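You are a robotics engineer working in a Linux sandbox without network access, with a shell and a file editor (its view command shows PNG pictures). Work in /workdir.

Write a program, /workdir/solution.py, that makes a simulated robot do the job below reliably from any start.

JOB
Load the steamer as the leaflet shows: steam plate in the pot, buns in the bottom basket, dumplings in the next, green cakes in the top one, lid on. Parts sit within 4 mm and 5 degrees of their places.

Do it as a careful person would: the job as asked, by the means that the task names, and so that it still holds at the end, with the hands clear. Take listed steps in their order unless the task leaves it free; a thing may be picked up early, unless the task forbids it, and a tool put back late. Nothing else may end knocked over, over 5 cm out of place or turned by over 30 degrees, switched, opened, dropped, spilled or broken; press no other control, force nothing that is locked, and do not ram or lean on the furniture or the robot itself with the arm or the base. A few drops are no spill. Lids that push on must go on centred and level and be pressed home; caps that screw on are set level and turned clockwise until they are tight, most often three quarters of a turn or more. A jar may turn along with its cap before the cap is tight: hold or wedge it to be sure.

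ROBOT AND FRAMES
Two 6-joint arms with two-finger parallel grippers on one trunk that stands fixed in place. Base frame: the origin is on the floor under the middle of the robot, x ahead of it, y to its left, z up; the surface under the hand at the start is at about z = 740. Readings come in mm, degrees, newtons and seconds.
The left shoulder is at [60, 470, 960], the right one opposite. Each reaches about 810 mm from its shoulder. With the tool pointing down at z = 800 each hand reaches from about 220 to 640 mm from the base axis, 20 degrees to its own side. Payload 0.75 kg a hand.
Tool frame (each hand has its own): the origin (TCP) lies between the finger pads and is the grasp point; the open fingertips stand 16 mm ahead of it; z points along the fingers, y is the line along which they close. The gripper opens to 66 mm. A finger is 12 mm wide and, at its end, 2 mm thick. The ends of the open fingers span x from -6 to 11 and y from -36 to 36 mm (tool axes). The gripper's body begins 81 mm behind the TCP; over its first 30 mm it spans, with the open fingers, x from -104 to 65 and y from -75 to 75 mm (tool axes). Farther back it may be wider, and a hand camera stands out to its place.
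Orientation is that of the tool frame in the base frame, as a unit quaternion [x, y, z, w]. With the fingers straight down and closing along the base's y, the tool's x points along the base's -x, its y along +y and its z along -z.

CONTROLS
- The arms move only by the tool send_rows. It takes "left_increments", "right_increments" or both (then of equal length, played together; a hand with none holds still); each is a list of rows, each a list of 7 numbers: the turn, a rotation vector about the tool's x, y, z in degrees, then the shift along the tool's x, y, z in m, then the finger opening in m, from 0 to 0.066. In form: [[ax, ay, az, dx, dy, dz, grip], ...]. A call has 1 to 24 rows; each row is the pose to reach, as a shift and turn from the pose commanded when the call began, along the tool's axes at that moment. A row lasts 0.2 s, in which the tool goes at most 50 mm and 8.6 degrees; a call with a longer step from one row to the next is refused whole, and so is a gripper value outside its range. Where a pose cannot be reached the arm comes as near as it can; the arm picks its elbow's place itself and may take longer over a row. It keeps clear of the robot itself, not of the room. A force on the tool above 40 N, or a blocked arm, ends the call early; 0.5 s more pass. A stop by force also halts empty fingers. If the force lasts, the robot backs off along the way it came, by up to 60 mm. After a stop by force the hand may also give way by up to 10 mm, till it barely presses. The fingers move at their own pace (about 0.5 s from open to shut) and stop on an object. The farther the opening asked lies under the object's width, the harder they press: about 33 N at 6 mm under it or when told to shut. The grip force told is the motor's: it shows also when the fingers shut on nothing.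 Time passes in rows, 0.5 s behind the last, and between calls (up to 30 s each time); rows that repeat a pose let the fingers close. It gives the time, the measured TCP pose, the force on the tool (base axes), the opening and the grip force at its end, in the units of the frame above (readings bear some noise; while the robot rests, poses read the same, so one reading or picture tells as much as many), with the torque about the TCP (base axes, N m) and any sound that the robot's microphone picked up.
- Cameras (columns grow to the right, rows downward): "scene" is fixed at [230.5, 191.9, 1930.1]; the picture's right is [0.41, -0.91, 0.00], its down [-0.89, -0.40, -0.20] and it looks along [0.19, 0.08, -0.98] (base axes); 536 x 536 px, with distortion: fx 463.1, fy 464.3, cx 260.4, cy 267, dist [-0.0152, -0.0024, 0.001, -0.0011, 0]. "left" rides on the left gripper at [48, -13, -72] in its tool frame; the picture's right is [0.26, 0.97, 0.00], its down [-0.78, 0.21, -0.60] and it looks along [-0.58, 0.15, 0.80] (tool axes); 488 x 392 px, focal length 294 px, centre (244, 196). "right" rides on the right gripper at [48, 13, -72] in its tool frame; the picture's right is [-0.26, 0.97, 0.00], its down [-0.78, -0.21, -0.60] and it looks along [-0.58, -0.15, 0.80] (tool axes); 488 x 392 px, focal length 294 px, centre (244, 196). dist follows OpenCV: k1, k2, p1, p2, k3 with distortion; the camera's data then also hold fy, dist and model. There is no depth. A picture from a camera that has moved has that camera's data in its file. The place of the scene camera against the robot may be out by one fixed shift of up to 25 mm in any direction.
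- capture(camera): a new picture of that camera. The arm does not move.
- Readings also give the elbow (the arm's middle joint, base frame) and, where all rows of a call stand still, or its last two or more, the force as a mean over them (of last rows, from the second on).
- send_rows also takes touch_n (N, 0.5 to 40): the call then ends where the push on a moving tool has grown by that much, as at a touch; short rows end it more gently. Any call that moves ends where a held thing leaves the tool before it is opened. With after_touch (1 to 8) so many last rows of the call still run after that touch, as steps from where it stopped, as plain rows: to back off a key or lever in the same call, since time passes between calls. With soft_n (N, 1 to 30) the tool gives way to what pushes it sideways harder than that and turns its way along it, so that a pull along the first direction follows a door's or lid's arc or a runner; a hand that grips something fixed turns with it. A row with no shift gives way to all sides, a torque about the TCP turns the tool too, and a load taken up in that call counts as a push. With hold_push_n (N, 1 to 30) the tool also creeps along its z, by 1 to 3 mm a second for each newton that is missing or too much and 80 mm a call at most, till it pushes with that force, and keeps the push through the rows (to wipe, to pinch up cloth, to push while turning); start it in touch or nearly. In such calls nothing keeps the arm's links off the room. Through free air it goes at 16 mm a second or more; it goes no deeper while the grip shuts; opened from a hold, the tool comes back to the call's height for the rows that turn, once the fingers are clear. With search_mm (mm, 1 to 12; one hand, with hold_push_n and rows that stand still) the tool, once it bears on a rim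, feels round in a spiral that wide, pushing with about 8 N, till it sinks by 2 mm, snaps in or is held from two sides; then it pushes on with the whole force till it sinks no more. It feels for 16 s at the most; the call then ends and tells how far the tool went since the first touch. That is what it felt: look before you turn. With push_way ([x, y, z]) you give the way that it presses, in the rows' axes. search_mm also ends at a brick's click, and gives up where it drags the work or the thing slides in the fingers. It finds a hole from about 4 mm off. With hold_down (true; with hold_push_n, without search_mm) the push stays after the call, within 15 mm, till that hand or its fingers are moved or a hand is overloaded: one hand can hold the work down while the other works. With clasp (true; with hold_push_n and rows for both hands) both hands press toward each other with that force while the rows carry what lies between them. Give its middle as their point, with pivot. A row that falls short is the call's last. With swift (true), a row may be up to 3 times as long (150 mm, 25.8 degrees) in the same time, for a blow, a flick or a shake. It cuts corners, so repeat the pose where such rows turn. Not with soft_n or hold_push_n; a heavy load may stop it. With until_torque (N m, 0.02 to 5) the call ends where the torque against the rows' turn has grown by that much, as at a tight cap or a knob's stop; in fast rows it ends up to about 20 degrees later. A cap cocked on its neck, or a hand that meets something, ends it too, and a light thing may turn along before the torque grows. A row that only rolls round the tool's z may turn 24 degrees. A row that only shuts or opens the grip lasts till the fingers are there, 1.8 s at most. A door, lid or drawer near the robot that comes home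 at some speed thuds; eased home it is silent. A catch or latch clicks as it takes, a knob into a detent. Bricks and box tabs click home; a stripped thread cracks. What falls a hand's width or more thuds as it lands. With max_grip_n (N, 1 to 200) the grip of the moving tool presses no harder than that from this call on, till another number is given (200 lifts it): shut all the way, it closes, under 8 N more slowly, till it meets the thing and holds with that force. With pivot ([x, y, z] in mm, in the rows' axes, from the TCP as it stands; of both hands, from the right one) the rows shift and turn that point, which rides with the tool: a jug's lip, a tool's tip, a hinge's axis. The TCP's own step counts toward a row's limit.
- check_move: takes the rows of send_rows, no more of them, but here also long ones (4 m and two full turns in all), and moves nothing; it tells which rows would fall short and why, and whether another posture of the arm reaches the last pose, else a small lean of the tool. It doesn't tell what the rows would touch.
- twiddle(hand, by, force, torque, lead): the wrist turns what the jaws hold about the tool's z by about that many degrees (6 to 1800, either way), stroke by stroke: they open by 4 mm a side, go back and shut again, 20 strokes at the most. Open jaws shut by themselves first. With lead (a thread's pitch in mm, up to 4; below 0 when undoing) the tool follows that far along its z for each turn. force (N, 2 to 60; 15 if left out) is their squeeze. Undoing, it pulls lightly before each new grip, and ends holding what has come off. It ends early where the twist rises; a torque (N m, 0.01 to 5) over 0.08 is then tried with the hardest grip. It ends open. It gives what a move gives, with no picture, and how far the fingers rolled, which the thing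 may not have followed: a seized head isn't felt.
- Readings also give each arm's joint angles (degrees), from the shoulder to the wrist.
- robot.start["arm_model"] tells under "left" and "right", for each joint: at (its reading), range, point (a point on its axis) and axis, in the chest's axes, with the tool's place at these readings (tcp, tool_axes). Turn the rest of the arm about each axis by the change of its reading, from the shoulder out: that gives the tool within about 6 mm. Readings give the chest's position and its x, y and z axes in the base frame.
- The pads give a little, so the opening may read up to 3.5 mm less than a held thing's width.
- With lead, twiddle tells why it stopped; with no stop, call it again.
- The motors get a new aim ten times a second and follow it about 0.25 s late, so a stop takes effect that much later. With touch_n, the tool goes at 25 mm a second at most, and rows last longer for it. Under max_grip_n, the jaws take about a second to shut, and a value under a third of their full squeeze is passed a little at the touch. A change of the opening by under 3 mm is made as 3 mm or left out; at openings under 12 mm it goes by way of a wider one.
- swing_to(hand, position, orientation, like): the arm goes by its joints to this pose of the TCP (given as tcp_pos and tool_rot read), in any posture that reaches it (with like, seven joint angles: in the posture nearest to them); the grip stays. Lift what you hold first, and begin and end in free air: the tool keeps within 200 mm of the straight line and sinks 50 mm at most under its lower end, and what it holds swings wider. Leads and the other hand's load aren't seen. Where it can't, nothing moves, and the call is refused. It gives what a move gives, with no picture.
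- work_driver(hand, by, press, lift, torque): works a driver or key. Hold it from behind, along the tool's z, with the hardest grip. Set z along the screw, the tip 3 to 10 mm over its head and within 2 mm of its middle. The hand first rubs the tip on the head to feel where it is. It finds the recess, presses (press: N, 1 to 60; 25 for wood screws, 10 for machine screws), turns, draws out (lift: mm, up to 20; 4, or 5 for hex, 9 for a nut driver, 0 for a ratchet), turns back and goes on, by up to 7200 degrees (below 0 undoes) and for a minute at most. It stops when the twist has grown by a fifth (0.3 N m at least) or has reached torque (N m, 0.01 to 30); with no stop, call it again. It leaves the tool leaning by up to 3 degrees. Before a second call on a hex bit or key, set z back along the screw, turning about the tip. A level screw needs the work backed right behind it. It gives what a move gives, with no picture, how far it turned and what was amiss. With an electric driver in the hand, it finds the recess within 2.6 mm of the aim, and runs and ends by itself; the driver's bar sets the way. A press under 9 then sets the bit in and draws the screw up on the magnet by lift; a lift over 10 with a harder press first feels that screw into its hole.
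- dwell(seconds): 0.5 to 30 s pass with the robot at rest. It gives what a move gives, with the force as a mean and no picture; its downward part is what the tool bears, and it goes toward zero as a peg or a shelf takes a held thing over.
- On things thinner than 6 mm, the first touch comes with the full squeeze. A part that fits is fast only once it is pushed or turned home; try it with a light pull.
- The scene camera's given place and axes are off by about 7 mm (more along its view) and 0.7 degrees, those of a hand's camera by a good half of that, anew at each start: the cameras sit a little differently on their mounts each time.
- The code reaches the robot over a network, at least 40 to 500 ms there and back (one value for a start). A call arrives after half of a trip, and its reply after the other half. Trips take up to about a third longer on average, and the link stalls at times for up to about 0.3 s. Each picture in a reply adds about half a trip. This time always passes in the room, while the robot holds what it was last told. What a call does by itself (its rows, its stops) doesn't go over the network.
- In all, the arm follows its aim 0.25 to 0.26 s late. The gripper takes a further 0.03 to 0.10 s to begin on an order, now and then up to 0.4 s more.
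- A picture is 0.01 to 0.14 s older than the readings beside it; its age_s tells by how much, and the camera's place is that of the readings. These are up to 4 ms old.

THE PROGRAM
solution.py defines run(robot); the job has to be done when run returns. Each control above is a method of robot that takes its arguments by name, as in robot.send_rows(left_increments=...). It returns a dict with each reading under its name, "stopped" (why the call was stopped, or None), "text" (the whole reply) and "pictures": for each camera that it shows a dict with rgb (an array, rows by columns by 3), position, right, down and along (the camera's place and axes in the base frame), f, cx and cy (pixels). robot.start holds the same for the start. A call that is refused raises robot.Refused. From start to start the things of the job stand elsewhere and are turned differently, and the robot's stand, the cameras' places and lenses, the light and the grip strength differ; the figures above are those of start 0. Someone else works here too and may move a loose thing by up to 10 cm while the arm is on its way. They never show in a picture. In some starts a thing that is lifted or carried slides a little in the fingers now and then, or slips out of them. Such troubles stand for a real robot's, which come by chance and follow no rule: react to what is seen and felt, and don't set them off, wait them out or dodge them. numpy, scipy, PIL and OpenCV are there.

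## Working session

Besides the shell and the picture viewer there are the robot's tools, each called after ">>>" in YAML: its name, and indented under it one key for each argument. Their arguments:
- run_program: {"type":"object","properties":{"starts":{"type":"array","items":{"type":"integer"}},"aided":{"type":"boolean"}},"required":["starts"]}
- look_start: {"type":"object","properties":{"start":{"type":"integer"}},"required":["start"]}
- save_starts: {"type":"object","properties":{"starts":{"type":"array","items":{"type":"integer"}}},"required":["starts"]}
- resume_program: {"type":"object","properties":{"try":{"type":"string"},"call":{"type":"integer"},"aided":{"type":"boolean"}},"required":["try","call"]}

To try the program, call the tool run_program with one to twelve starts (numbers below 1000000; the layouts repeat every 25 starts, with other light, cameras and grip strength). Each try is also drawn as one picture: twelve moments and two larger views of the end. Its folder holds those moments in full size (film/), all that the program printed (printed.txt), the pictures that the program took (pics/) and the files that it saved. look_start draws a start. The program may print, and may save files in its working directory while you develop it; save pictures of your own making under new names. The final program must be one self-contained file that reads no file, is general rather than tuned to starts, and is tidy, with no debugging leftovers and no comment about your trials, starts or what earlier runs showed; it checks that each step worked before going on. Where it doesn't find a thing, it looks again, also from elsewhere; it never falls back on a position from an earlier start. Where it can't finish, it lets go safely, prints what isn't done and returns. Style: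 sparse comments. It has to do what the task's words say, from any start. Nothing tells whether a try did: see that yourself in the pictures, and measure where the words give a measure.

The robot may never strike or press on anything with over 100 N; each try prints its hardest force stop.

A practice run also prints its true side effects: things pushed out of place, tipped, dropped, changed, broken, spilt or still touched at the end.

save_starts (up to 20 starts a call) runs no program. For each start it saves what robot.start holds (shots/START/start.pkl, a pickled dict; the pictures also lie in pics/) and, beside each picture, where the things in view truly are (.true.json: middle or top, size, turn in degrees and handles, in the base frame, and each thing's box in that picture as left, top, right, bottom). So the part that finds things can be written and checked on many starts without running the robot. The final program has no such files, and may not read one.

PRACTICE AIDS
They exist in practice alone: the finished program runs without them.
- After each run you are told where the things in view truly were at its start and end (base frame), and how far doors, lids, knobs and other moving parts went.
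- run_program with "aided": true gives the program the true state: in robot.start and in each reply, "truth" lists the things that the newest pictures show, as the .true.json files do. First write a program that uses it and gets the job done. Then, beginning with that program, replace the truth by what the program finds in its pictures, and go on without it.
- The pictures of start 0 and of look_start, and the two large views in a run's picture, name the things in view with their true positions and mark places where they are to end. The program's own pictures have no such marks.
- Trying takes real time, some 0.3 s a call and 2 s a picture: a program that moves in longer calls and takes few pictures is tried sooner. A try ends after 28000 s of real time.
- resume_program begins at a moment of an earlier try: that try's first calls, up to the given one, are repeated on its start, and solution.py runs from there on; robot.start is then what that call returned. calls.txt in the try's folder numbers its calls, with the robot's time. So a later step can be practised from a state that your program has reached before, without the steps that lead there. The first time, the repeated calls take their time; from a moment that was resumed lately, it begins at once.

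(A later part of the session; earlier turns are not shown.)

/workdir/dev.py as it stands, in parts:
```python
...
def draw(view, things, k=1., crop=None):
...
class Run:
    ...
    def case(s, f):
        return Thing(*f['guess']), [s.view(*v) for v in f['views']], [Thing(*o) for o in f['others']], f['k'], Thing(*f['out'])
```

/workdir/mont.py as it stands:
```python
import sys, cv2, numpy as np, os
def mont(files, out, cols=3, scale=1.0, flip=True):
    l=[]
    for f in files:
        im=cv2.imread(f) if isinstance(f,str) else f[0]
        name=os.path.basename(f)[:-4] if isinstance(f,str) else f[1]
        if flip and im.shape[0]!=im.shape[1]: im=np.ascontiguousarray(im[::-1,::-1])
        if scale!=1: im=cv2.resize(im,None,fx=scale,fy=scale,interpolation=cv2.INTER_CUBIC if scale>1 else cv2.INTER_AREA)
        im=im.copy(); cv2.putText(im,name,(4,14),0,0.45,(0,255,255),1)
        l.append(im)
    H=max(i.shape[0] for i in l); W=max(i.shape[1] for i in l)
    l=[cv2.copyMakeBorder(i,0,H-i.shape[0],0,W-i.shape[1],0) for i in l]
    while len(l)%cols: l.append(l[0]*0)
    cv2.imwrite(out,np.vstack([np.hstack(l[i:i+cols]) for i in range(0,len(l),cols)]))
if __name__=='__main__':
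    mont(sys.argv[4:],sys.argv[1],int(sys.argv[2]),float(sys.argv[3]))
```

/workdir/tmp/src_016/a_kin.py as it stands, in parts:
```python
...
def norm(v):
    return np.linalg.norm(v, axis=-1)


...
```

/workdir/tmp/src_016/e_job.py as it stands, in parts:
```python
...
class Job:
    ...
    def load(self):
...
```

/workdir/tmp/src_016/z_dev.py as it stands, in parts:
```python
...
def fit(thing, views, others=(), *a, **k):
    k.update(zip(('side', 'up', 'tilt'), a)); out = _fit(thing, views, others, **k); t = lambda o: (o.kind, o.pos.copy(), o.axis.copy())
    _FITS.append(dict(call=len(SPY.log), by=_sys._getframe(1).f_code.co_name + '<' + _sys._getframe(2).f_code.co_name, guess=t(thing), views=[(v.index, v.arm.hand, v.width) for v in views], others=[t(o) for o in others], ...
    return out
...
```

```bash
cd /workdir && cat moves.py; cat > tmp/c3.py <<'E'
import sys,glob,pickle,collections; sys.path.insert(0,'/workdir')
import numpy as np
np.set_printoptions(precision=2,suppress=True,linewidth=220)
KIND = lambda n: [k for k in ('pot', 'plate', 'basket', 'lid', 'bun', 'dumpling', 'cake', 'board') if k in n][0]
D=collections.defaultdict(list)
for run in sorted(glob.glob('runs/01[56]_*')):
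    try: F=pickle.load(open(run+'/fits.pkl','rb'))['fits']; log=pickle.load(open(run+'/log.pkl','rb'))
    except Exception as e: continue
    for f in F:
        if f['by'].startswith('refit<') and f['points']>=20:
            k,pos,ax=f['guess']; T=[t for t in log[f['views'][-1][0]][2].get('truth') or [] if KIND(t['name'])==k]
            d=min([np.linalg.norm((np.array(t['centre'])-pos)[:2]) for t in T]+[999])
            who=f['by'][6:]+('_other' if f['k'].get('up')==1.5 and 'approach' in f['by'] else '')
            D[who,k].append((f['match'],f['points'],d,run[5:],f['call']))
for k,v in sorted(D.items()):
    m=np.array([x[0] for x in v]); p=np.array([x[1] for x in v])
    print(k,len(v),'match pct',np.percentile(m,[0,2,5,25,50]),'pts',np.percentile(p,[0,5,50]))
    print('     ',['%.2f %d d%.0f %s:%d'%x for x in sorted(v)[:7] if x[0]<.62])
E
python3 tmp/c3.py
```

```text
"""Things seen at a place on the table where nothing of the kind was put or seen before (after the survey)."""
import sys, pickle, glob, json, numpy as np
KIND = lambda n: [k for k in ('pot', 'plate', 'basket', 'lid', 'bun', 'dumpling', 'cake', 'board') if k in n][0]
for run in sys.argv[1:]:
    log = pickle.load(open(run + '/log.pkl', 'rb')); seen = {}; out = []; held = {}; drops = []
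    for i, (n, k, e) in enumerate(log):
        for h in ('left', 'right'):
            if h + '_tcp_pos' in e:
                if e[h + '_grasp_force'] > 1.5: drops.append(np.array(e[h + '_tcp_pos']))
        for t in e.get('truth') or []:
            kd, c = KIND(t['name']), np.array(t['centre'])
            if kd == 'board' or c[2] > 792: continue
            old = seen.setdefault(kd, [])
            if any(np.linalg.norm(c - o[0]) < 8 for o in old): continue
            same = [o for o in old if abs(o[1] - t['yaw']) < .5 and np.linalg.norm(c - o[0]) < 130]
            byhand = any(np.linalg.norm(c - d) < (100 if kd == 'basket' else 30) for d in drops[-8:])
            if not byhand and (same or i > 70): out.append('%d %s %s t%d%s' % (i, kd, c.astype(int), t['tilt'], ' from %s seen %d' % (same[-1][0].astype(int), same[-1][2]) if same else ''))
            old.append((c, t['yaw'], i))
    print(run[5:], '; '.join(out))
('approach', 'basket') 138 match pct [0.37 0.74 0.78 0.82 0.85] pts [174.   182.85 281.  ]
      ['0.37 174 d59 016_start20:308']
('approach', 'bun') 175 match pct [0.03 0.58 0.63 0.72 0.77] pts [43. 48. 48.]
      ['0.03 48 d56 016_start13:249', '0.38 96 d63 016_start17:305', '0.53 48 d10 016_start16:331', '0.55 96 d4 016_start1:196', '0.60 96 d7 016_start10:363', '0.60 96 d15 016_start11:179', '0.60 96 d4 016_start13:238']
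('approach', 'cake') 295 match pct [0.4  0.59 0.62 0.7  0.74] pts [48. 88. 96.]
      ['0.40 176 d106 016_start10:751', '0.48 176 d10 015_start10:815', '0.56 176 d11 015_start10:757', '0.57 176 d10 016_start10:681', '0.58 176 d10 015_start10:865', '0.59 96 d287 016_start1:731', '0.59 87 d11 015_start10:813']
('approach', 'dumpling') 221 match pct [0.01 0.53 0.54 0.62 0.66] pts [ 48.  68. 136.]
      ['0.01 68 d67 015_start23:123', '0.06 48 d38 016_start20:516', '0.49 136 d5 015_start17:123', '0.49 136 d5 016_start17:137', '0.52 136 d3 016_start17:541', '0.53 68 d9 015_start2:377', '0.53 136 d3 016_start17:493']
('approach', 'lid') 52 match pct [0.71 0.71 0.73 0.76 0.79] pts [177.  184.2 326. ]
      []
('approach', 'plate') 93 match pct [0.17 0.75 0.8  0.83 0.85] pts [111.  114.6 268. ]
      ['0.17 118 d45 015_start16:147']
('approach_other', 'basket') 2 match pct [0.89 0.89 0.89 0.89 0.89] pts [119.   120.25 131.5 ]
      []
('approach_other', 'bun') 88 match pct [0.1  0.57 0.61 0.74 0.79] pts [20.   20.35 38.5 ]
      ['0.10 42 d4 016_start11:254', '0.56 20 d12 015_start5:394', '0.57 28 d9 015_start16:206', '0.59 25 d10 015_start16:180', '0.60 24 d10 016_start16:175', '0.62 26 d9 016_start16:220']
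('approach_other', 'cake') 176 match pct [0.43 0.58 0.62 0.72 0.79] pts [20.   31.75 81.  ]
      ['0.43 44 d57 015_start10:1166', '0.50 31 d59 015_start10:1226', '0.56 20 d11 016_start10:653', '0.58 28 d7 016_start1:80', '0.58 88 d12 015_start10:1007', '0.60 61 d10 015_start10:755', '0.61 44 d76 015_start10:1276']
('approach_other', 'dumpling') 204 match pct [0.   0.5  0.56 0.67 0.73] pts [20.   24.15 60.5 ]
      ['0.00 38 d53 016_start3:181', '0.00 40 d53 016_start3:312', '0.00 51 d54 016_start3:112', '0.00 68 d53 016_start3:289', '0.50 21 d6 015_start23:522', '0.52 43 d10 015_start8:355', '0.54 24 d8 015_start5:100']
('approach_other', 'lid') 5 match pct [0.76 0.77 0.77 0.8  0.81] pts [ 76.   80.6 124. ]
      []
('inspect', 'bun') 192 match pct [0.47 0.51 0.53 0.68 0.75] pts [61. 75. 96.]
      ['0.47 80 d7 016_start11:201', '0.48 82 d7 016_start11:277', '0.49 78 d3 016_start17:371', '0.50 87 d6 016_start11:300', '0.52 85 d3 016_start17:344', '0.52 79 d8 016_start11:252', '0.52 84 d9 016_start16:401']
('inspect', 'cake') 277 match pct [0.63 0.66 0.68 0.73 0.77] pts [136. 153. 176.]
      []
('inspect', 'dumpling') 213 match pct [0.56 0.6  0.63 0.67 0.7 ] pts [107. 118. 136.]
      ['0.56 136 d3 016_start17:489', '0.59 128 d5 016_start13:575', '0.59 107 d9 016_start10:563', '0.60 122 d10 015_start2:529', '0.60 128 d4 016_start17:517', '0.61 129 d3 016_start17:562', '0.61 128 d5 016_start13:575']
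('measure', 'basket') 105 match pct [0.49 0.57 0.69 0.75 0.77] pts [577.  598.6 670. ]
      ['0.49 660 d2 015_start10:1160', '0.56 643 d6 015_start10:1062', '0.56 585 d8 015_start10:807']
('measure', 'lid') 20 match pct [0.62 0.64 0.67 0.7  0.71] pts [577.  580.8 588. ]
      ['0.62 597 d999 016_start17:947']
('measure', 'plate') 20 match pct [0.78 0.82 0.87 0.91 0.92] pts [300.  300.  327.5]
      []
```

```bash
cd /workdir && cat > tmp/c4.py <<'E'
import sys; sys.path.insert(0,'/workdir')
from dev import *
ims=[]
for run,call in (('016_start11',201),('016_start11',277),('016_start17',371),('016_start16',401)):
    R=Run('runs/'+run)
    for f in R.fits:
        if f['call']==call and f['by']=='refit<inspect' and f['match']<.6:
            g,v,o,k,out=R.case(f)
            T=[t for t in R.log[v[-1].index][2].get('truth') or [] if 'bun' in t['name']]
            t=min(T,key=lambda t:norm(t['centre']-out.middle))
            print(run,f['call'],f['match'],f['points'],out.middle,out.middle-g.middle,t)
            t2=fit(g,v,o,side=3.,up=2.,tilt=10.); print('   ',t2.match,t2.middle,t2.tilt)
            ims.append(np.vstack([draw(x,[out]+o,3,(out.middle,170)) for x in v]))
cv2.imwrite('tmp/x.png',np.hstack(ims))
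E
python3 tmp/c4.py; grep -v '   follow\|   route' runs/016_start11/notes.txt | awk '$1>=170 && $1<=310' | cut -c1-150
```

```text
016_start11 201 0.46646646488999977 80 [626.49 265.95 862.48] [9.48 2.83 3.16] {'name': 'frozen white bun', 'centre': [610.0, 263.0, 869.0], 'size': [50.0, 48.0, 33.0], 'yaw': -120.0, 'tilt': 41, 'foot_top_z': [834.0, 904.0]}
    0.7195290871988594 [623.84 265.78 867.48] 20.549573548241383
016_start11 277 0.4781173552494961 82 [625.62 265.81 865.14] [8.66 2.63 5.5 ] {'name': 'frozen white bun', 'centre': [610.0, 263.0, 869.0], 'size': [50.0, 48.0, 33.0], 'yaw': -120.0, 'tilt': 41, 'foot_top_z': [834.0, 904.0]}
    0.722750179575403 [623.82 266.37 868.68] 14.997560016816156
016_start17 371 0.48838131430491427 78 [505.76 125.45 860.88] [ 0.91 -0.52  0.51] {'name': 'frozen white bun', 'centre': [502.0, 125.0, 860.0], 'size': [50.0, 48.0, 33.0], 'yaw': 141.0, 'tilt': 0, 'foot_top_z': [844.0, 877.0]}
    0.5914655385537987 [506.04 125.98 860.75] 9.25789826065597
016_start16 401 0.5181458702592214 84 [508.95 129.74 860.02] [ 0.4   0.31 -0.19] {'name': 'frozen white bun', 'centre': [501.0, 125.0, 860.0], 'size': [50.0, 48.0, 33.0], 'yaw': 111.0, 'tilt': 0, 'foot_top_z': [844.0, 877.0]}
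    0.5461279096296293 [509.07 130.1  860.15] 4.7100853786292705
173   pot [574.7 252.  739.6] [ 0.1  0.1 -0. ] 0.79 93 [[-10.0, 163.0, 353.0], [-145.0, 72.0, 346.0], [-137.0, -90.0, 348.0]]
174   wall [ 0.2 -0.1  0. ]
174   handle 150.00 [ 0.2 -0.2]
174   refit basket [574.4 252.3 855.6] [-0.5  0.6 -0. ] tilt 0.37 match 0.83 696
174 SEATED basket [-0.7  0.6 -0. ] pot [-0.7  0.6] 0.33 0.50 0
174   lean 0.00 0.00 [ 5.4  8.5  6.8  9.8  8.1 11.2 10.3 13.2 12.6 15.2]
174   plan left bun grasp 7 yaw 180.00 cost 3.35 7.62
174 TRANSFER left bun [288.8 279.7 747.2] [614.3 262.5 842.8] 0.00
174   plan left bun grasp 7 yaw 180.00 cost 3.35 7.62
177   refit bun [284.4 279.4 763.7] [ 0.2 -0.4  0.6] tilt 16.20 match 0.74 48
177   refit bun [336.5 197.4 766.2] [0.  0.2 0.2] tilt 2.69 match 0.80 48
177   plan left bun grasp 7 yaw 180.00 cost 3.34 7.61
179   refit bun [284.6 279.3 762.8] [ 0.3 -0.1 -0.9] tilt 15.24 match 0.60 96
183 grasped bun 46.90 [ 3.  -2.1 -1.6]
185   load [-0.4 -0.4 -0.4] axis [ 0.2 -0.1 -0.1] match 0.19 34 46.90
185   put 3.42
188   wall [-0.1 -0.1  0. ]
189   load [-2.9  0.  -1.8] axis [ 0. -0. -0.] match 0.14 34 46.90
191   load [-0.1 -0.1 -0. ] axis [-0.   0.1  0. ] match 0.06 34 47.10
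195   down [1.3 0.1 4. ] 0.53
201   basket [ 2.7  0.7 -0. ] 0.85 450
201   refit bun [626.5 265.9 862.5] [9.5 2.8 3.2] tilt 0.08 match 0.47 80
201 SEATED basket [-0.7  0.6 -0. ] pot [-0.7  0.6] 0.33 0.50 4
201   lies bun [0. 0. 0.] 0.00 0
201   lean 4.00 0.00 [10.6 12.2  9.8 10.9 10.8 12.8 12.3 14.1 15.2 16.3]
201   plan left bun grasp 0 yaw 310.00 cost 1.47 9.19
201 TRANSFER left bun [337.2 197.3 749.7] [585.1 212.4 843.1] 0.00
201   plan left bun grasp 0 yaw 310.00 cost 1.47 9.19
203   refit bun [336.9 198.3 766.5] [0.5 0.9 0.3] tilt 2.49 match 0.79 48
203   refit bun [411.1 278.7 765. ] [ 0.1 -0.3 -0. ] tilt 3.41 match 0.72 17
203   refit bun [414.2 200.6 764.8] [-0.2  0.5  0.1] tilt 3.00 match 0.82 42
203   refit dumpling [339.9 126.4 763. ] [ 0.2  0.1 -0.3] tilt 1.07 match 0.70 68
203   refit dumpling [417.6 129.8 763. ] [-0.1  0.5 -0. ] tilt 0.75 match 0.80 44
203   plan left bun grasp 0 yaw 310.00 cost 1.39 9.11
205   refit bun [337.  197.4 765.2] [ 0.1 -0.9 -1.3] tilt 3.08 match 0.81 96
209 grasped bun 46.90 [-0.9  1.1  0.7]
211   load [-0.3  1.7 -0.1] axis [-0.1 -0.1 -0. ] match 0.52 36 46.90
211   put 10.28
214   wall [-0.   0.8  0. ]
215   load [-1.5 -0.2 -1. ] axis [0. 0. 0.] match 0.67 34 46.90
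217   load [-1.4  0.1 -0.3] axis [-0.2 -0.1 -0. ] match 0.49 34 46.90
220   down [ 0.3 -0.1  3.7] 4.17
226   basket [2.3 0.3 0.3] 0.84 434
226   refit bun [624.6 266.5 864.2] [8.  3.7 4.5] tilt 0.10 match 0.54 74
226   refit bun [585.1 212.9 860.8] [-2.3  0.2  0.8] tilt 0.10 match 0.66 96
226 SEATED basket [-0.7  0.6 -0. ] pot [-0.7  0.6] 0.33 0.50 4
226   lies bun [ 0. -0.  0.] 0.00 0
226   lies bun [-2.3  0.2  0.8] 0.10 0
226   lean 4.00 0.00 [11.1 11.4  9.1 11.6 13.4 14.4 16.5 17.3 17.9 20. ]
226   plan left bun grasp 0 yaw 230.00 cost 2.38 9.35
226 TRANSFER left bun [411.9 278.9 748.5] [564.3 291.7 843.1] 0.00
226   plan left bun grasp 0 yaw 230.00 cost 2.38 9.35
228   refit bun [411.2 279.6 765.4] [0.2 0.6 0.4] tilt 3.17 match 0.82 48
228   refit bun [414.8 201.  764.8] [0.6 0.4 0. ] tilt 2.71 match 0.77 25
228   plan left bun grasp 0 yaw 230.00 cost 2.25 9.21
230   refit bun [411.8 278.8 764.2] [ 0.6 -0.8 -1.2] tilt 4.15 match 0.78 96
234 grasped bun 48.00 [ 2.9 -0.5  0.3]
236   load [0.6 0.3 0.4] axis [-0.1 -0.  -0. ] match 0.65 36 48.00
236   put 9.38
238   wall [-0.2 -0.6  0. ]
239   load [0.1 0.9 0.4] axis [-0.2 -0.1 -0.1] match 0.31 34 48.00
241   load [-0.3  0.5  0.3] axis [-0.1 -0.  -0. ] match 0.44 35 48.00
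246   down [-0.  -0.1  2.8] 4.12
252   basket [ 3.2  0.4 -0.2] 0.85 402
252   refit bun [626.7 264.  862.8] [9.1 1.2 3.6] tilt 0.03 match 0.52 79
252   refit bun [585.9 213.4 860.3] [-0.1  0.5  0.1] tilt 0.33 match 0.86 96
252   refit bun [564.3 292.4 859.6] [-3.2  0.4  0.2] tilt 0.04 match 0.81 75
252 SEATED basket [-0.7  0.6 -0. ] pot [-0.7  0.6] 0.33 0.50 4
252   lies bun [ 0. -0.  0.] 0.00 0
252   lies bun [-2.4  0.6  0.9] 0.33 0
252   lies bun [-3.1  0.4  0.2] 0.04 0
252   plan left bun grasp 0 yaw 290.00 cost 12.56 19.53
252   lean 4.00 0.00 [11.1 11.4  9.1 11.6 13.4 14.4 16.5 17.3 17.9 20. ]
252   plan left bun grasp 0 yaw 290.00 cost 12.56 19.53
252 TRANSFER left bun [561.1 292.1 843.3] [564.3 291.7 843.1] 0.00
252   plan left bun grasp 0 yaw 290.00 cost 12.56 19.53
254   refit bun [562.7 293.  860. ] [1.6 0.9 0.2] tilt 0.71 match 0.71 48
254   refit bun [616.6 263.6 859.8] [2.2 1.1 0.5] tilt 0.05 match 0.10 42
254   refit bun [584.1 214.3 860.9] [1.4 1.2 0.4] tilt 0.82 match 0.82 32
254   plan left bun grasp 0 yaw 290.00 cost 13.19 20.16
256   refit bun [564.1 292.8 858.9] [ 1.4 -0.2 -1.1] tilt 2.30 match 0.62 96
260 grasped bun 47.70 [ 1.5 -0.2 -0.8]
261 failed: the bun slipped out of the fingers
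263 SEARCH bun [565.3 292.8 843.1]
267 found [566.6 291.3 859.8] 37.57 0.68 74
273 examined [566.9 295.6 860.4] 1.75 0.75 132
277   basket [2.6 0.7 0.3] 0.87 408
277   refit bun [625.6 265.8 865.1] [8.7 2.6 5.5] tilt 0.10 match 0.48 82
277   refit bun [585.4 213.4 860.6] [-1.3 -1.6 -0.6] tilt 0.88 match 0.84 96
277   refit bun [567.2 295.5 860.1] [-2.2 -0.8 -0.6] tilt 1.76 match 0.75 74
277 SEATED basket [-0.7  0.6 -0. ] pot [-0.7  0.6] 0.33 0.50 4
277   lies bun [ 0. -0.  0.] 0.00 0
277   lies bun [-2.3  0.1  0.7] 0.88 0
277   lies bun [0.6 2.6 0.2] 1.76 1
277   lean 4.00 0.00 [20.6 17.3 16.6 16.8 20.7 16.7 25.8 21.9 30.7 26.4]
277   plan left bun grasp 1 yaw 240.00 cost 1.74 16.33
277 TRANSFER left bun [415.5 201.2 748.3] [535.1 241.6 843.3] 0.00
277   plan left bun grasp 1 yaw 240.00 cost 1.74 16.33
279   refit bun [414.2 200.8 765.4] [-0.6 -0.2  0.6] tilt 2.33 match 0.81 48
279   refit dumpling [340.  126.8 763.8] [0.  0.4 0.8] tilt 0.49 match 0.74 53
279   refit dumpling [417.7 129.5 762.5] [ 0.1 -0.3 -0.4] tilt 0.91 match 0.65 38
279   plan left bun grasp 1 yaw 250.00 cost 1.58 16.17
281   refit bun [415.  199.8 764. ] [ 0.8 -1.  -1.4] tilt 3.09 match 0.73 96
285 grasped bun 48.90 [ 1.5  1.  -2. ]
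287   load [0.2 0.8 0.2] axis [-0.  -0.2 -0. ] match 0.62 37 48.90
287   put 14.13
290   wall [0.2 0.1 0. ]
291   load [-1.6  0.9 -0.8] axis [-0.1 -0.2 -0. ] match 0.53 36 48.90
293   load [-1.   0.5 -0.7] axis [-0.  -0.2  0. ] match 0.22 37 48.90
294   down [ 0.4 -1.2  3.4] 4.36
300   basket [ 1.7  1.4 -0.1] 0.86 401
300   refit bun [625.5 266.6 863.6] [9.5 2.8 4.4] tilt 0.23 match 0.50 87
300   refit bun [584.3 213.9 860.2] [-0.2 -0.2  0. ] tilt 0.95 match 0.84 84
300   refit bun [566.3 295.7 859.9] [-0.  -0.4  0.2] tilt 1.75 match 0.77 76
300   refit bun [534.4 242.1 860.2] [-2.3 -0.9  0.5] tilt 0.03 match 0.56 76
300 SEATED basket [-0.7  0.6 -0. ] pot [-0.7  0.6] 0.33 0.50 4
300   lies bun [ 0. -0.  0.] 0.00 0
300   lies bun [-2.5 -0.1  0.8] 0.95 0
300   lies bun [0.6 2.2 0.4] 1.75 1
300   lies bun [0. 0. 0.] 0.00 0
306   pot [574.6 251.8 739.6] [-0.1 -0.2 -0. ] 0.80 91 [[-9.0, 165.0, 350.0], [-146.0, 74.0, 344.0], [-137.0, -89.0, 348.0]]
307   wall [0.8 1.  0. ]
307   handle 150.00 [ 0.2 -0.2]
307   refit basket [576.3 253.4 855.5] [ 2.   1.3 -0. ] tilt 0.62 match 0.82 701
307 SEATED basket [ 1.2  2.  -0.1] pot [1.2 2. ] 0.44 0.00 4
307   plan left basket grasp 6 yaw 10.00 cost 1.65 1.84
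307 TRANSFER left basket [384.2 446.3 741. ] [575.9 252.6 874.5] 0.00
307   plan left basket grasp 6 yaw 10.00 cost 1.65 1.84
309   refit basket [384.1 446.8 766.9] [-0.2  0.3 -0.1] tilt 0.39 match 0.87 214
309   plan left basket grasp 6 yaw 10.00 cost 1.66 1.84
```

View /workdir/tmp/x.png

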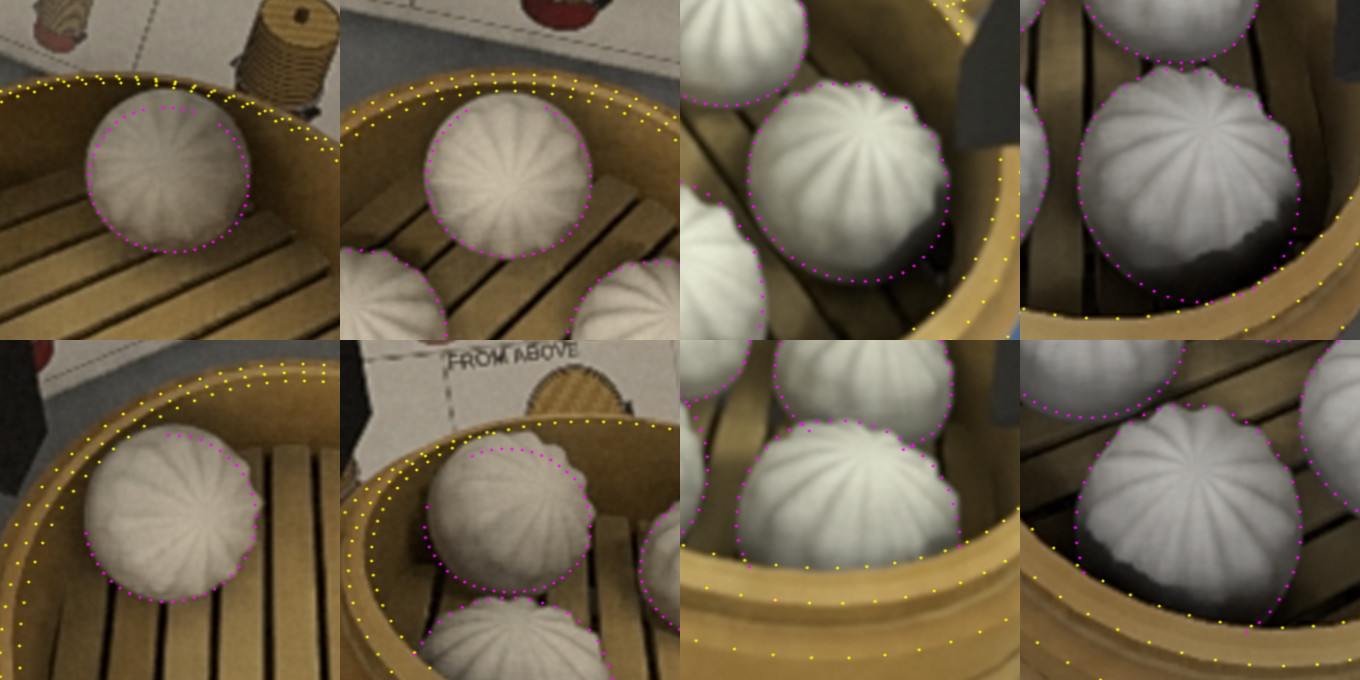

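```bash
cd /workdir && show(){ grep -v '   follow\|   route' runs/$1/notes.txt | awk -v a=$2 -v b=$3 '$1>=a && $1<=b' | cut -c1-150; }; for s in 16 13 10 17; do echo "== $s"; grep 'failed' runs/016_start$s/notes.txt; done; cat > tmp/c5.py <<'E'
import sys,glob,pickle; import numpy as np
for run in sorted(glob.glob('runs/01[3456]_*')):
    try: log=pickle.load(open(run+'/log.pkl','rb'))
    except Exception: continue
    seen={}
    for i,e in enumerate(log):
        for t in e[2].get('truth') or []:
            if t['tilt']>6 and e[0]=='capture': seen.setdefault((t['name'].split()[-1],tuple(np.round(np.array(t['centre'])/5)*5),t['tilt']),[]).append(i)
    print(run[5:],[(k[0],k[2],int(k[1][2]),v[0],v[-1]) for k,v in seen.items() if len(v)>2])
E
python3 tmp/c5.py
```

```text
== 16
196 failed: something is in the way of the plate
== 13
241 failed: the grasp missed the bun
259 failed: the bun had been moved
== 10
185 failed: a pose is out of reach
238 failed: the basket slipped out of the fingers
766 failed: the cake had been moved
828 failed: the cake slipped out of the fingers
== 17
209 failed: the basket slipped out of the fingers
315 failed: the bun had been moved
612 failed: the cake slipped out of the fingers
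713 failed: the cake slipped out of the fingers
742 failed: the cake slipped out of the fingers
013_start0 [('cake', 16, 755, 4, 68)]
013_start1 [('bun', 16, 760, 4, 34), ('cake', 19, 755, 4, 34)]
013_start10 []
013_start13 [('dumpling', 22, 760, 4, 34)]
013_start14 [('dumpling', 14, 760, 4, 34)]
013_start16 [('bun', 16, 760, 4, 34)]
013_start17 []
013_start20 [('dumpling', 23, 760, 4, 34), ('cake', 11, 755, 4, 34)]
013_start24 [('bun', 20, 760, 4, 34), ('dumpling', 23, 760, 4, 34), ('dumpling', 52, 760, 4, 34)]
013_start3 []
013_start4 []
013_start6 [('bun', 17, 760, 4, 34), ('cake', 17, 755, 4, 34)]
014_start0 [('cake', 16, 755, 4, 606)]
014_start1 [('bun', 16, 760, 4, 285), ('cake', 19, 755, 4, 661)]
014_start14 [('dumpling', 14, 760, 4, 286), ('dumpling', 13, 760, 291, 362)]
014_start17 []
014_start20 [('dumpling', 23, 760, 4, 306), ('cake', 11, 755, 4, 306)]
014_start3 []
015_start10 []
015_start13 [('dumpling', 22, 760, 4, 481)]
015_start14 [('dumpling', 14, 760, 4, 233), ('dumpling', 13, 760, 238, 616)]
015_start16 [('bun', 16, 760, 4, 503)]
015_start17 []
015_start2 []
015_start23 []
015_start3 []
015_start5 []
015_start8 [('cake', 23, 755, 4, 120), ('cake', 22, 755, 160, 809), ('cake', 90, 760, 712, 840)]
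016_start1 [('bun', 16, 760, 4, 214), ('cake', 19, 755, 4, 635)]
016_start10 [('cake', 20, 755, 831, 850)]
016_start11 [('bun', 16, 760, 4, 178), ('bun', 41, 870, 198, 322)]
016_start13 [('dumpling', 22, 760, 4, 427)]
016_start16 [('bun', 16, 760, 4, 332)]
016_start17 []
016_start20 [('dumpling', 23, 760, 4, 464), ('cake', 11, 755, 4, 554), ('cake', 10, 755, 561, 688)]
016_start3 []
016_start5 []
016_start7 [('bun', 18, 760, 4, 216)]
```

```bash
cd /workdir && cat > tmp/c6.py <<'E'
import sys; sys.path.insert(0,'/workdir')
from dev import *
R=Run('runs/'+sys.argv[1]); a,b=int(sys.argv[2]),int(sys.argv[3]); kind=sys.argv[4]
ims=[]
for f in R.fits:
    if a<=f['call']<=b and f['guess'][0]==kind and f['by'].split('<')[0] in ('check_load','approach'):
        g,v,o,k,out=R.case(f)
        T=[t for t in R.log[v[-1].index][2].get('truth') or [] if kind in t['name']]
        t=min(T,key=lambda t:norm(t['centre']-out.middle)) if T else None
        print(f['call'],f['by'],'%.2f'%f['match'],f['points'],out.middle,out.axis,t and (t['centre'],t['tilt'],t['yaw']))
        ims.append(cv2.resize(draw(v[-1],[out],1.5,(out.middle,200)),(400,400)))
while len(ims)%4: ims.append(ims[0]*0)
cv2.imwrite('tmp/x.png',np.vstack([np.hstack(ims[i:i+4]) for i in range(0,len(ims),4)]))
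for i in range(a,b):
    e=R.log[i]; T=[t for t in e[2].get('truth') or [] if kind in t['name']]
    if 'left_tcp_pos' in e[2] and T:
        t=min(T,key=lambda t:norm(np.array(t['centre'])-e[2]['left_tcp_pos'])); print(i,e[2]['left_tcp_pos'],e[2]['left_gripper_width'],e[2]['left_grasp_force'],t['centre'],t['tilt'],t['yaw'])
E
python3 tmp/c6.py 016_start11 176 218 bun
```

```text
177 approach<take 0.74 48 [284.35 279.41 763.93] [-0.28  0.01  0.96] ([274.0, 278.0, 761.0], 16, 38.0)
179 approach<take 0.47 48 [284.86 279.06 762.74] [-0.26 -0.    0.96] ([274.0, 278.0, 761.0], 16, 38.0)
185 check_load<take 0.19 34 [285.51 282.82 810.48] [-0.26  0.    0.97] ([267.0, 282.0, 806.0], 16, 38.0)
189 check_load<put 0.14 34 [614.67 261.96 915.17] [ 0. -0.  1.] ([613.0, 263.0, 913.0], 0, -128.0)
191 check_load<put 0.06 34 [615.12 263.52 867.02] [-0.01  0.    1.  ] ([610.0, 264.0, 873.0], 44, -119.0)
203 approach<take 0.79 48 [336.97 198.3  766.5 ] [-0.03  0.03  1.  ] ([327.0, 195.0, 764.0], 0, -14.0)
205 approach<take 0.88 48 [336.93 197.31 765.5 ] [-0.03  0.04  1.  ] ([327.0, 195.0, 764.0], 0, -14.0)
211 check_load<take 0.52 36 [338.25 199.88 813.18] [-0.03  0.04  1.  ] ([328.0, 198.0, 812.0], 0, -13.0)
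215 check_load<put 0.67 34 [584.36 211.64 918.53] [-0.07  0.04  1.  ] ([574.0, 210.0, 918.0], 7, 136.0)
217 check_load<put 0.49 34 [584.45 210.44 867.42] [-0.07  0.05  1.  ] ([575.0, 209.0, 868.0], 8, 136.0)
177 [288.8, 284.2, 814.8] 65.7 0.1 [274.0, 278.0, 761.0] 16 38.0
179 [289.0, 284.1, 814.9] 65.7 0.0 [274.0, 278.0, 761.0] 16 38.0
180 [280.0, 285.4, 769.9] 65.7 0.1 [274.0, 278.0, 761.0] 16 38.0
181 [280.2, 284.9, 770.2] 46.9 3.9 [266.0, 281.0, 759.0] 16 38.0
182 [280.3, 284.9, 770.2] 46.9 4.0 [266.0, 281.0, 759.0] 16 38.0
183 [281.3, 286.4, 817.3] 46.9 4.8 [267.0, 282.0, 806.0] 16 38.0
185 [418.1, 297.6, 903.3] 46.9 4.3 [424.0, 283.0, 893.0] 30 163.0
186 [600.7, 265.7, 915.7] 46.9 4.2 [613.0, 263.0, 913.0] 0 -128.0
189 [603.2, 268.1, 870.6] 47.1 4.2 [610.0, 264.0, 872.0] 44 -119.0
191 [603.3, 267.3, 869.0] 47.1 4.5 [611.0, 263.0, 871.0] 44 -119.0
192 [603.5, 267.2, 868.7] 47.1 4.8 [611.0, 263.0, 871.0] 44 -119.0
193 [603.6, 266.9, 868.0] 47.1 4.2 [611.0, 263.0, 870.0] 45 -119.0
194 [603.7, 267.2, 867.0] 47.2 4.8 [611.0, 263.0, 869.0] 44 -119.0
195 [603.9, 267.3, 866.7] 55.1 0.1 [610.0, 263.0, 869.0] 41 -120.0
196 [602.9, 266.6, 914.8] 55.1 0.0 [610.0, 263.0, 869.0] 41 -120.0
197 [494.6, 235.4, 990.7] 66.0 0.0 [610.0, 263.0, 869.0] 41 -120.0
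199 [538.3, 278.8, 1010.1] 66.0 0.1 [610.0, 263.0, 869.0] 41 -120.0
201 [330.0, 233.7, 849.9] 66.0 0.0 [327.0, 195.0, 764.0] 0 -14.0
203 [338.7, 196.8, 816.5] 66.0 0.1 [327.0, 195.0, 764.0] 0 -14.0
205 [338.8, 196.8, 816.7] 66.0 0.0 [327.0, 195.0, 764.0] 0 -14.0
206 [335.1, 199.7, 770.3] 66.0 0.1 [327.0, 195.0, 764.0] 0 -14.0
207 [335.2, 199.8, 770.2] 46.9 6.1 [329.0, 197.0, 765.0] 0 -13.0
208 [335.1, 199.9, 770.2] 46.9 6.3 [329.0, 197.0, 765.0] 0 -13.0
209 [333.8, 201.0, 818.0] 46.9 6.4 [328.0, 198.0, 812.0] 0 -13.0
211 [451.0, 180.9, 911.1] 46.9 6.1 [446.0, 173.0, 907.0] 7 77.0
212 [574.3, 218.1, 920.6] 46.9 6.7 [574.0, 210.0, 918.0] 7 136.0
215 [574.8, 216.9, 870.2] 46.9 5.9 [575.0, 209.0, 868.0] 8 136.0
217 [575.0, 217.8, 870.7] 46.9 6.5 [575.0, 210.0, 869.0] 7 136.0
```

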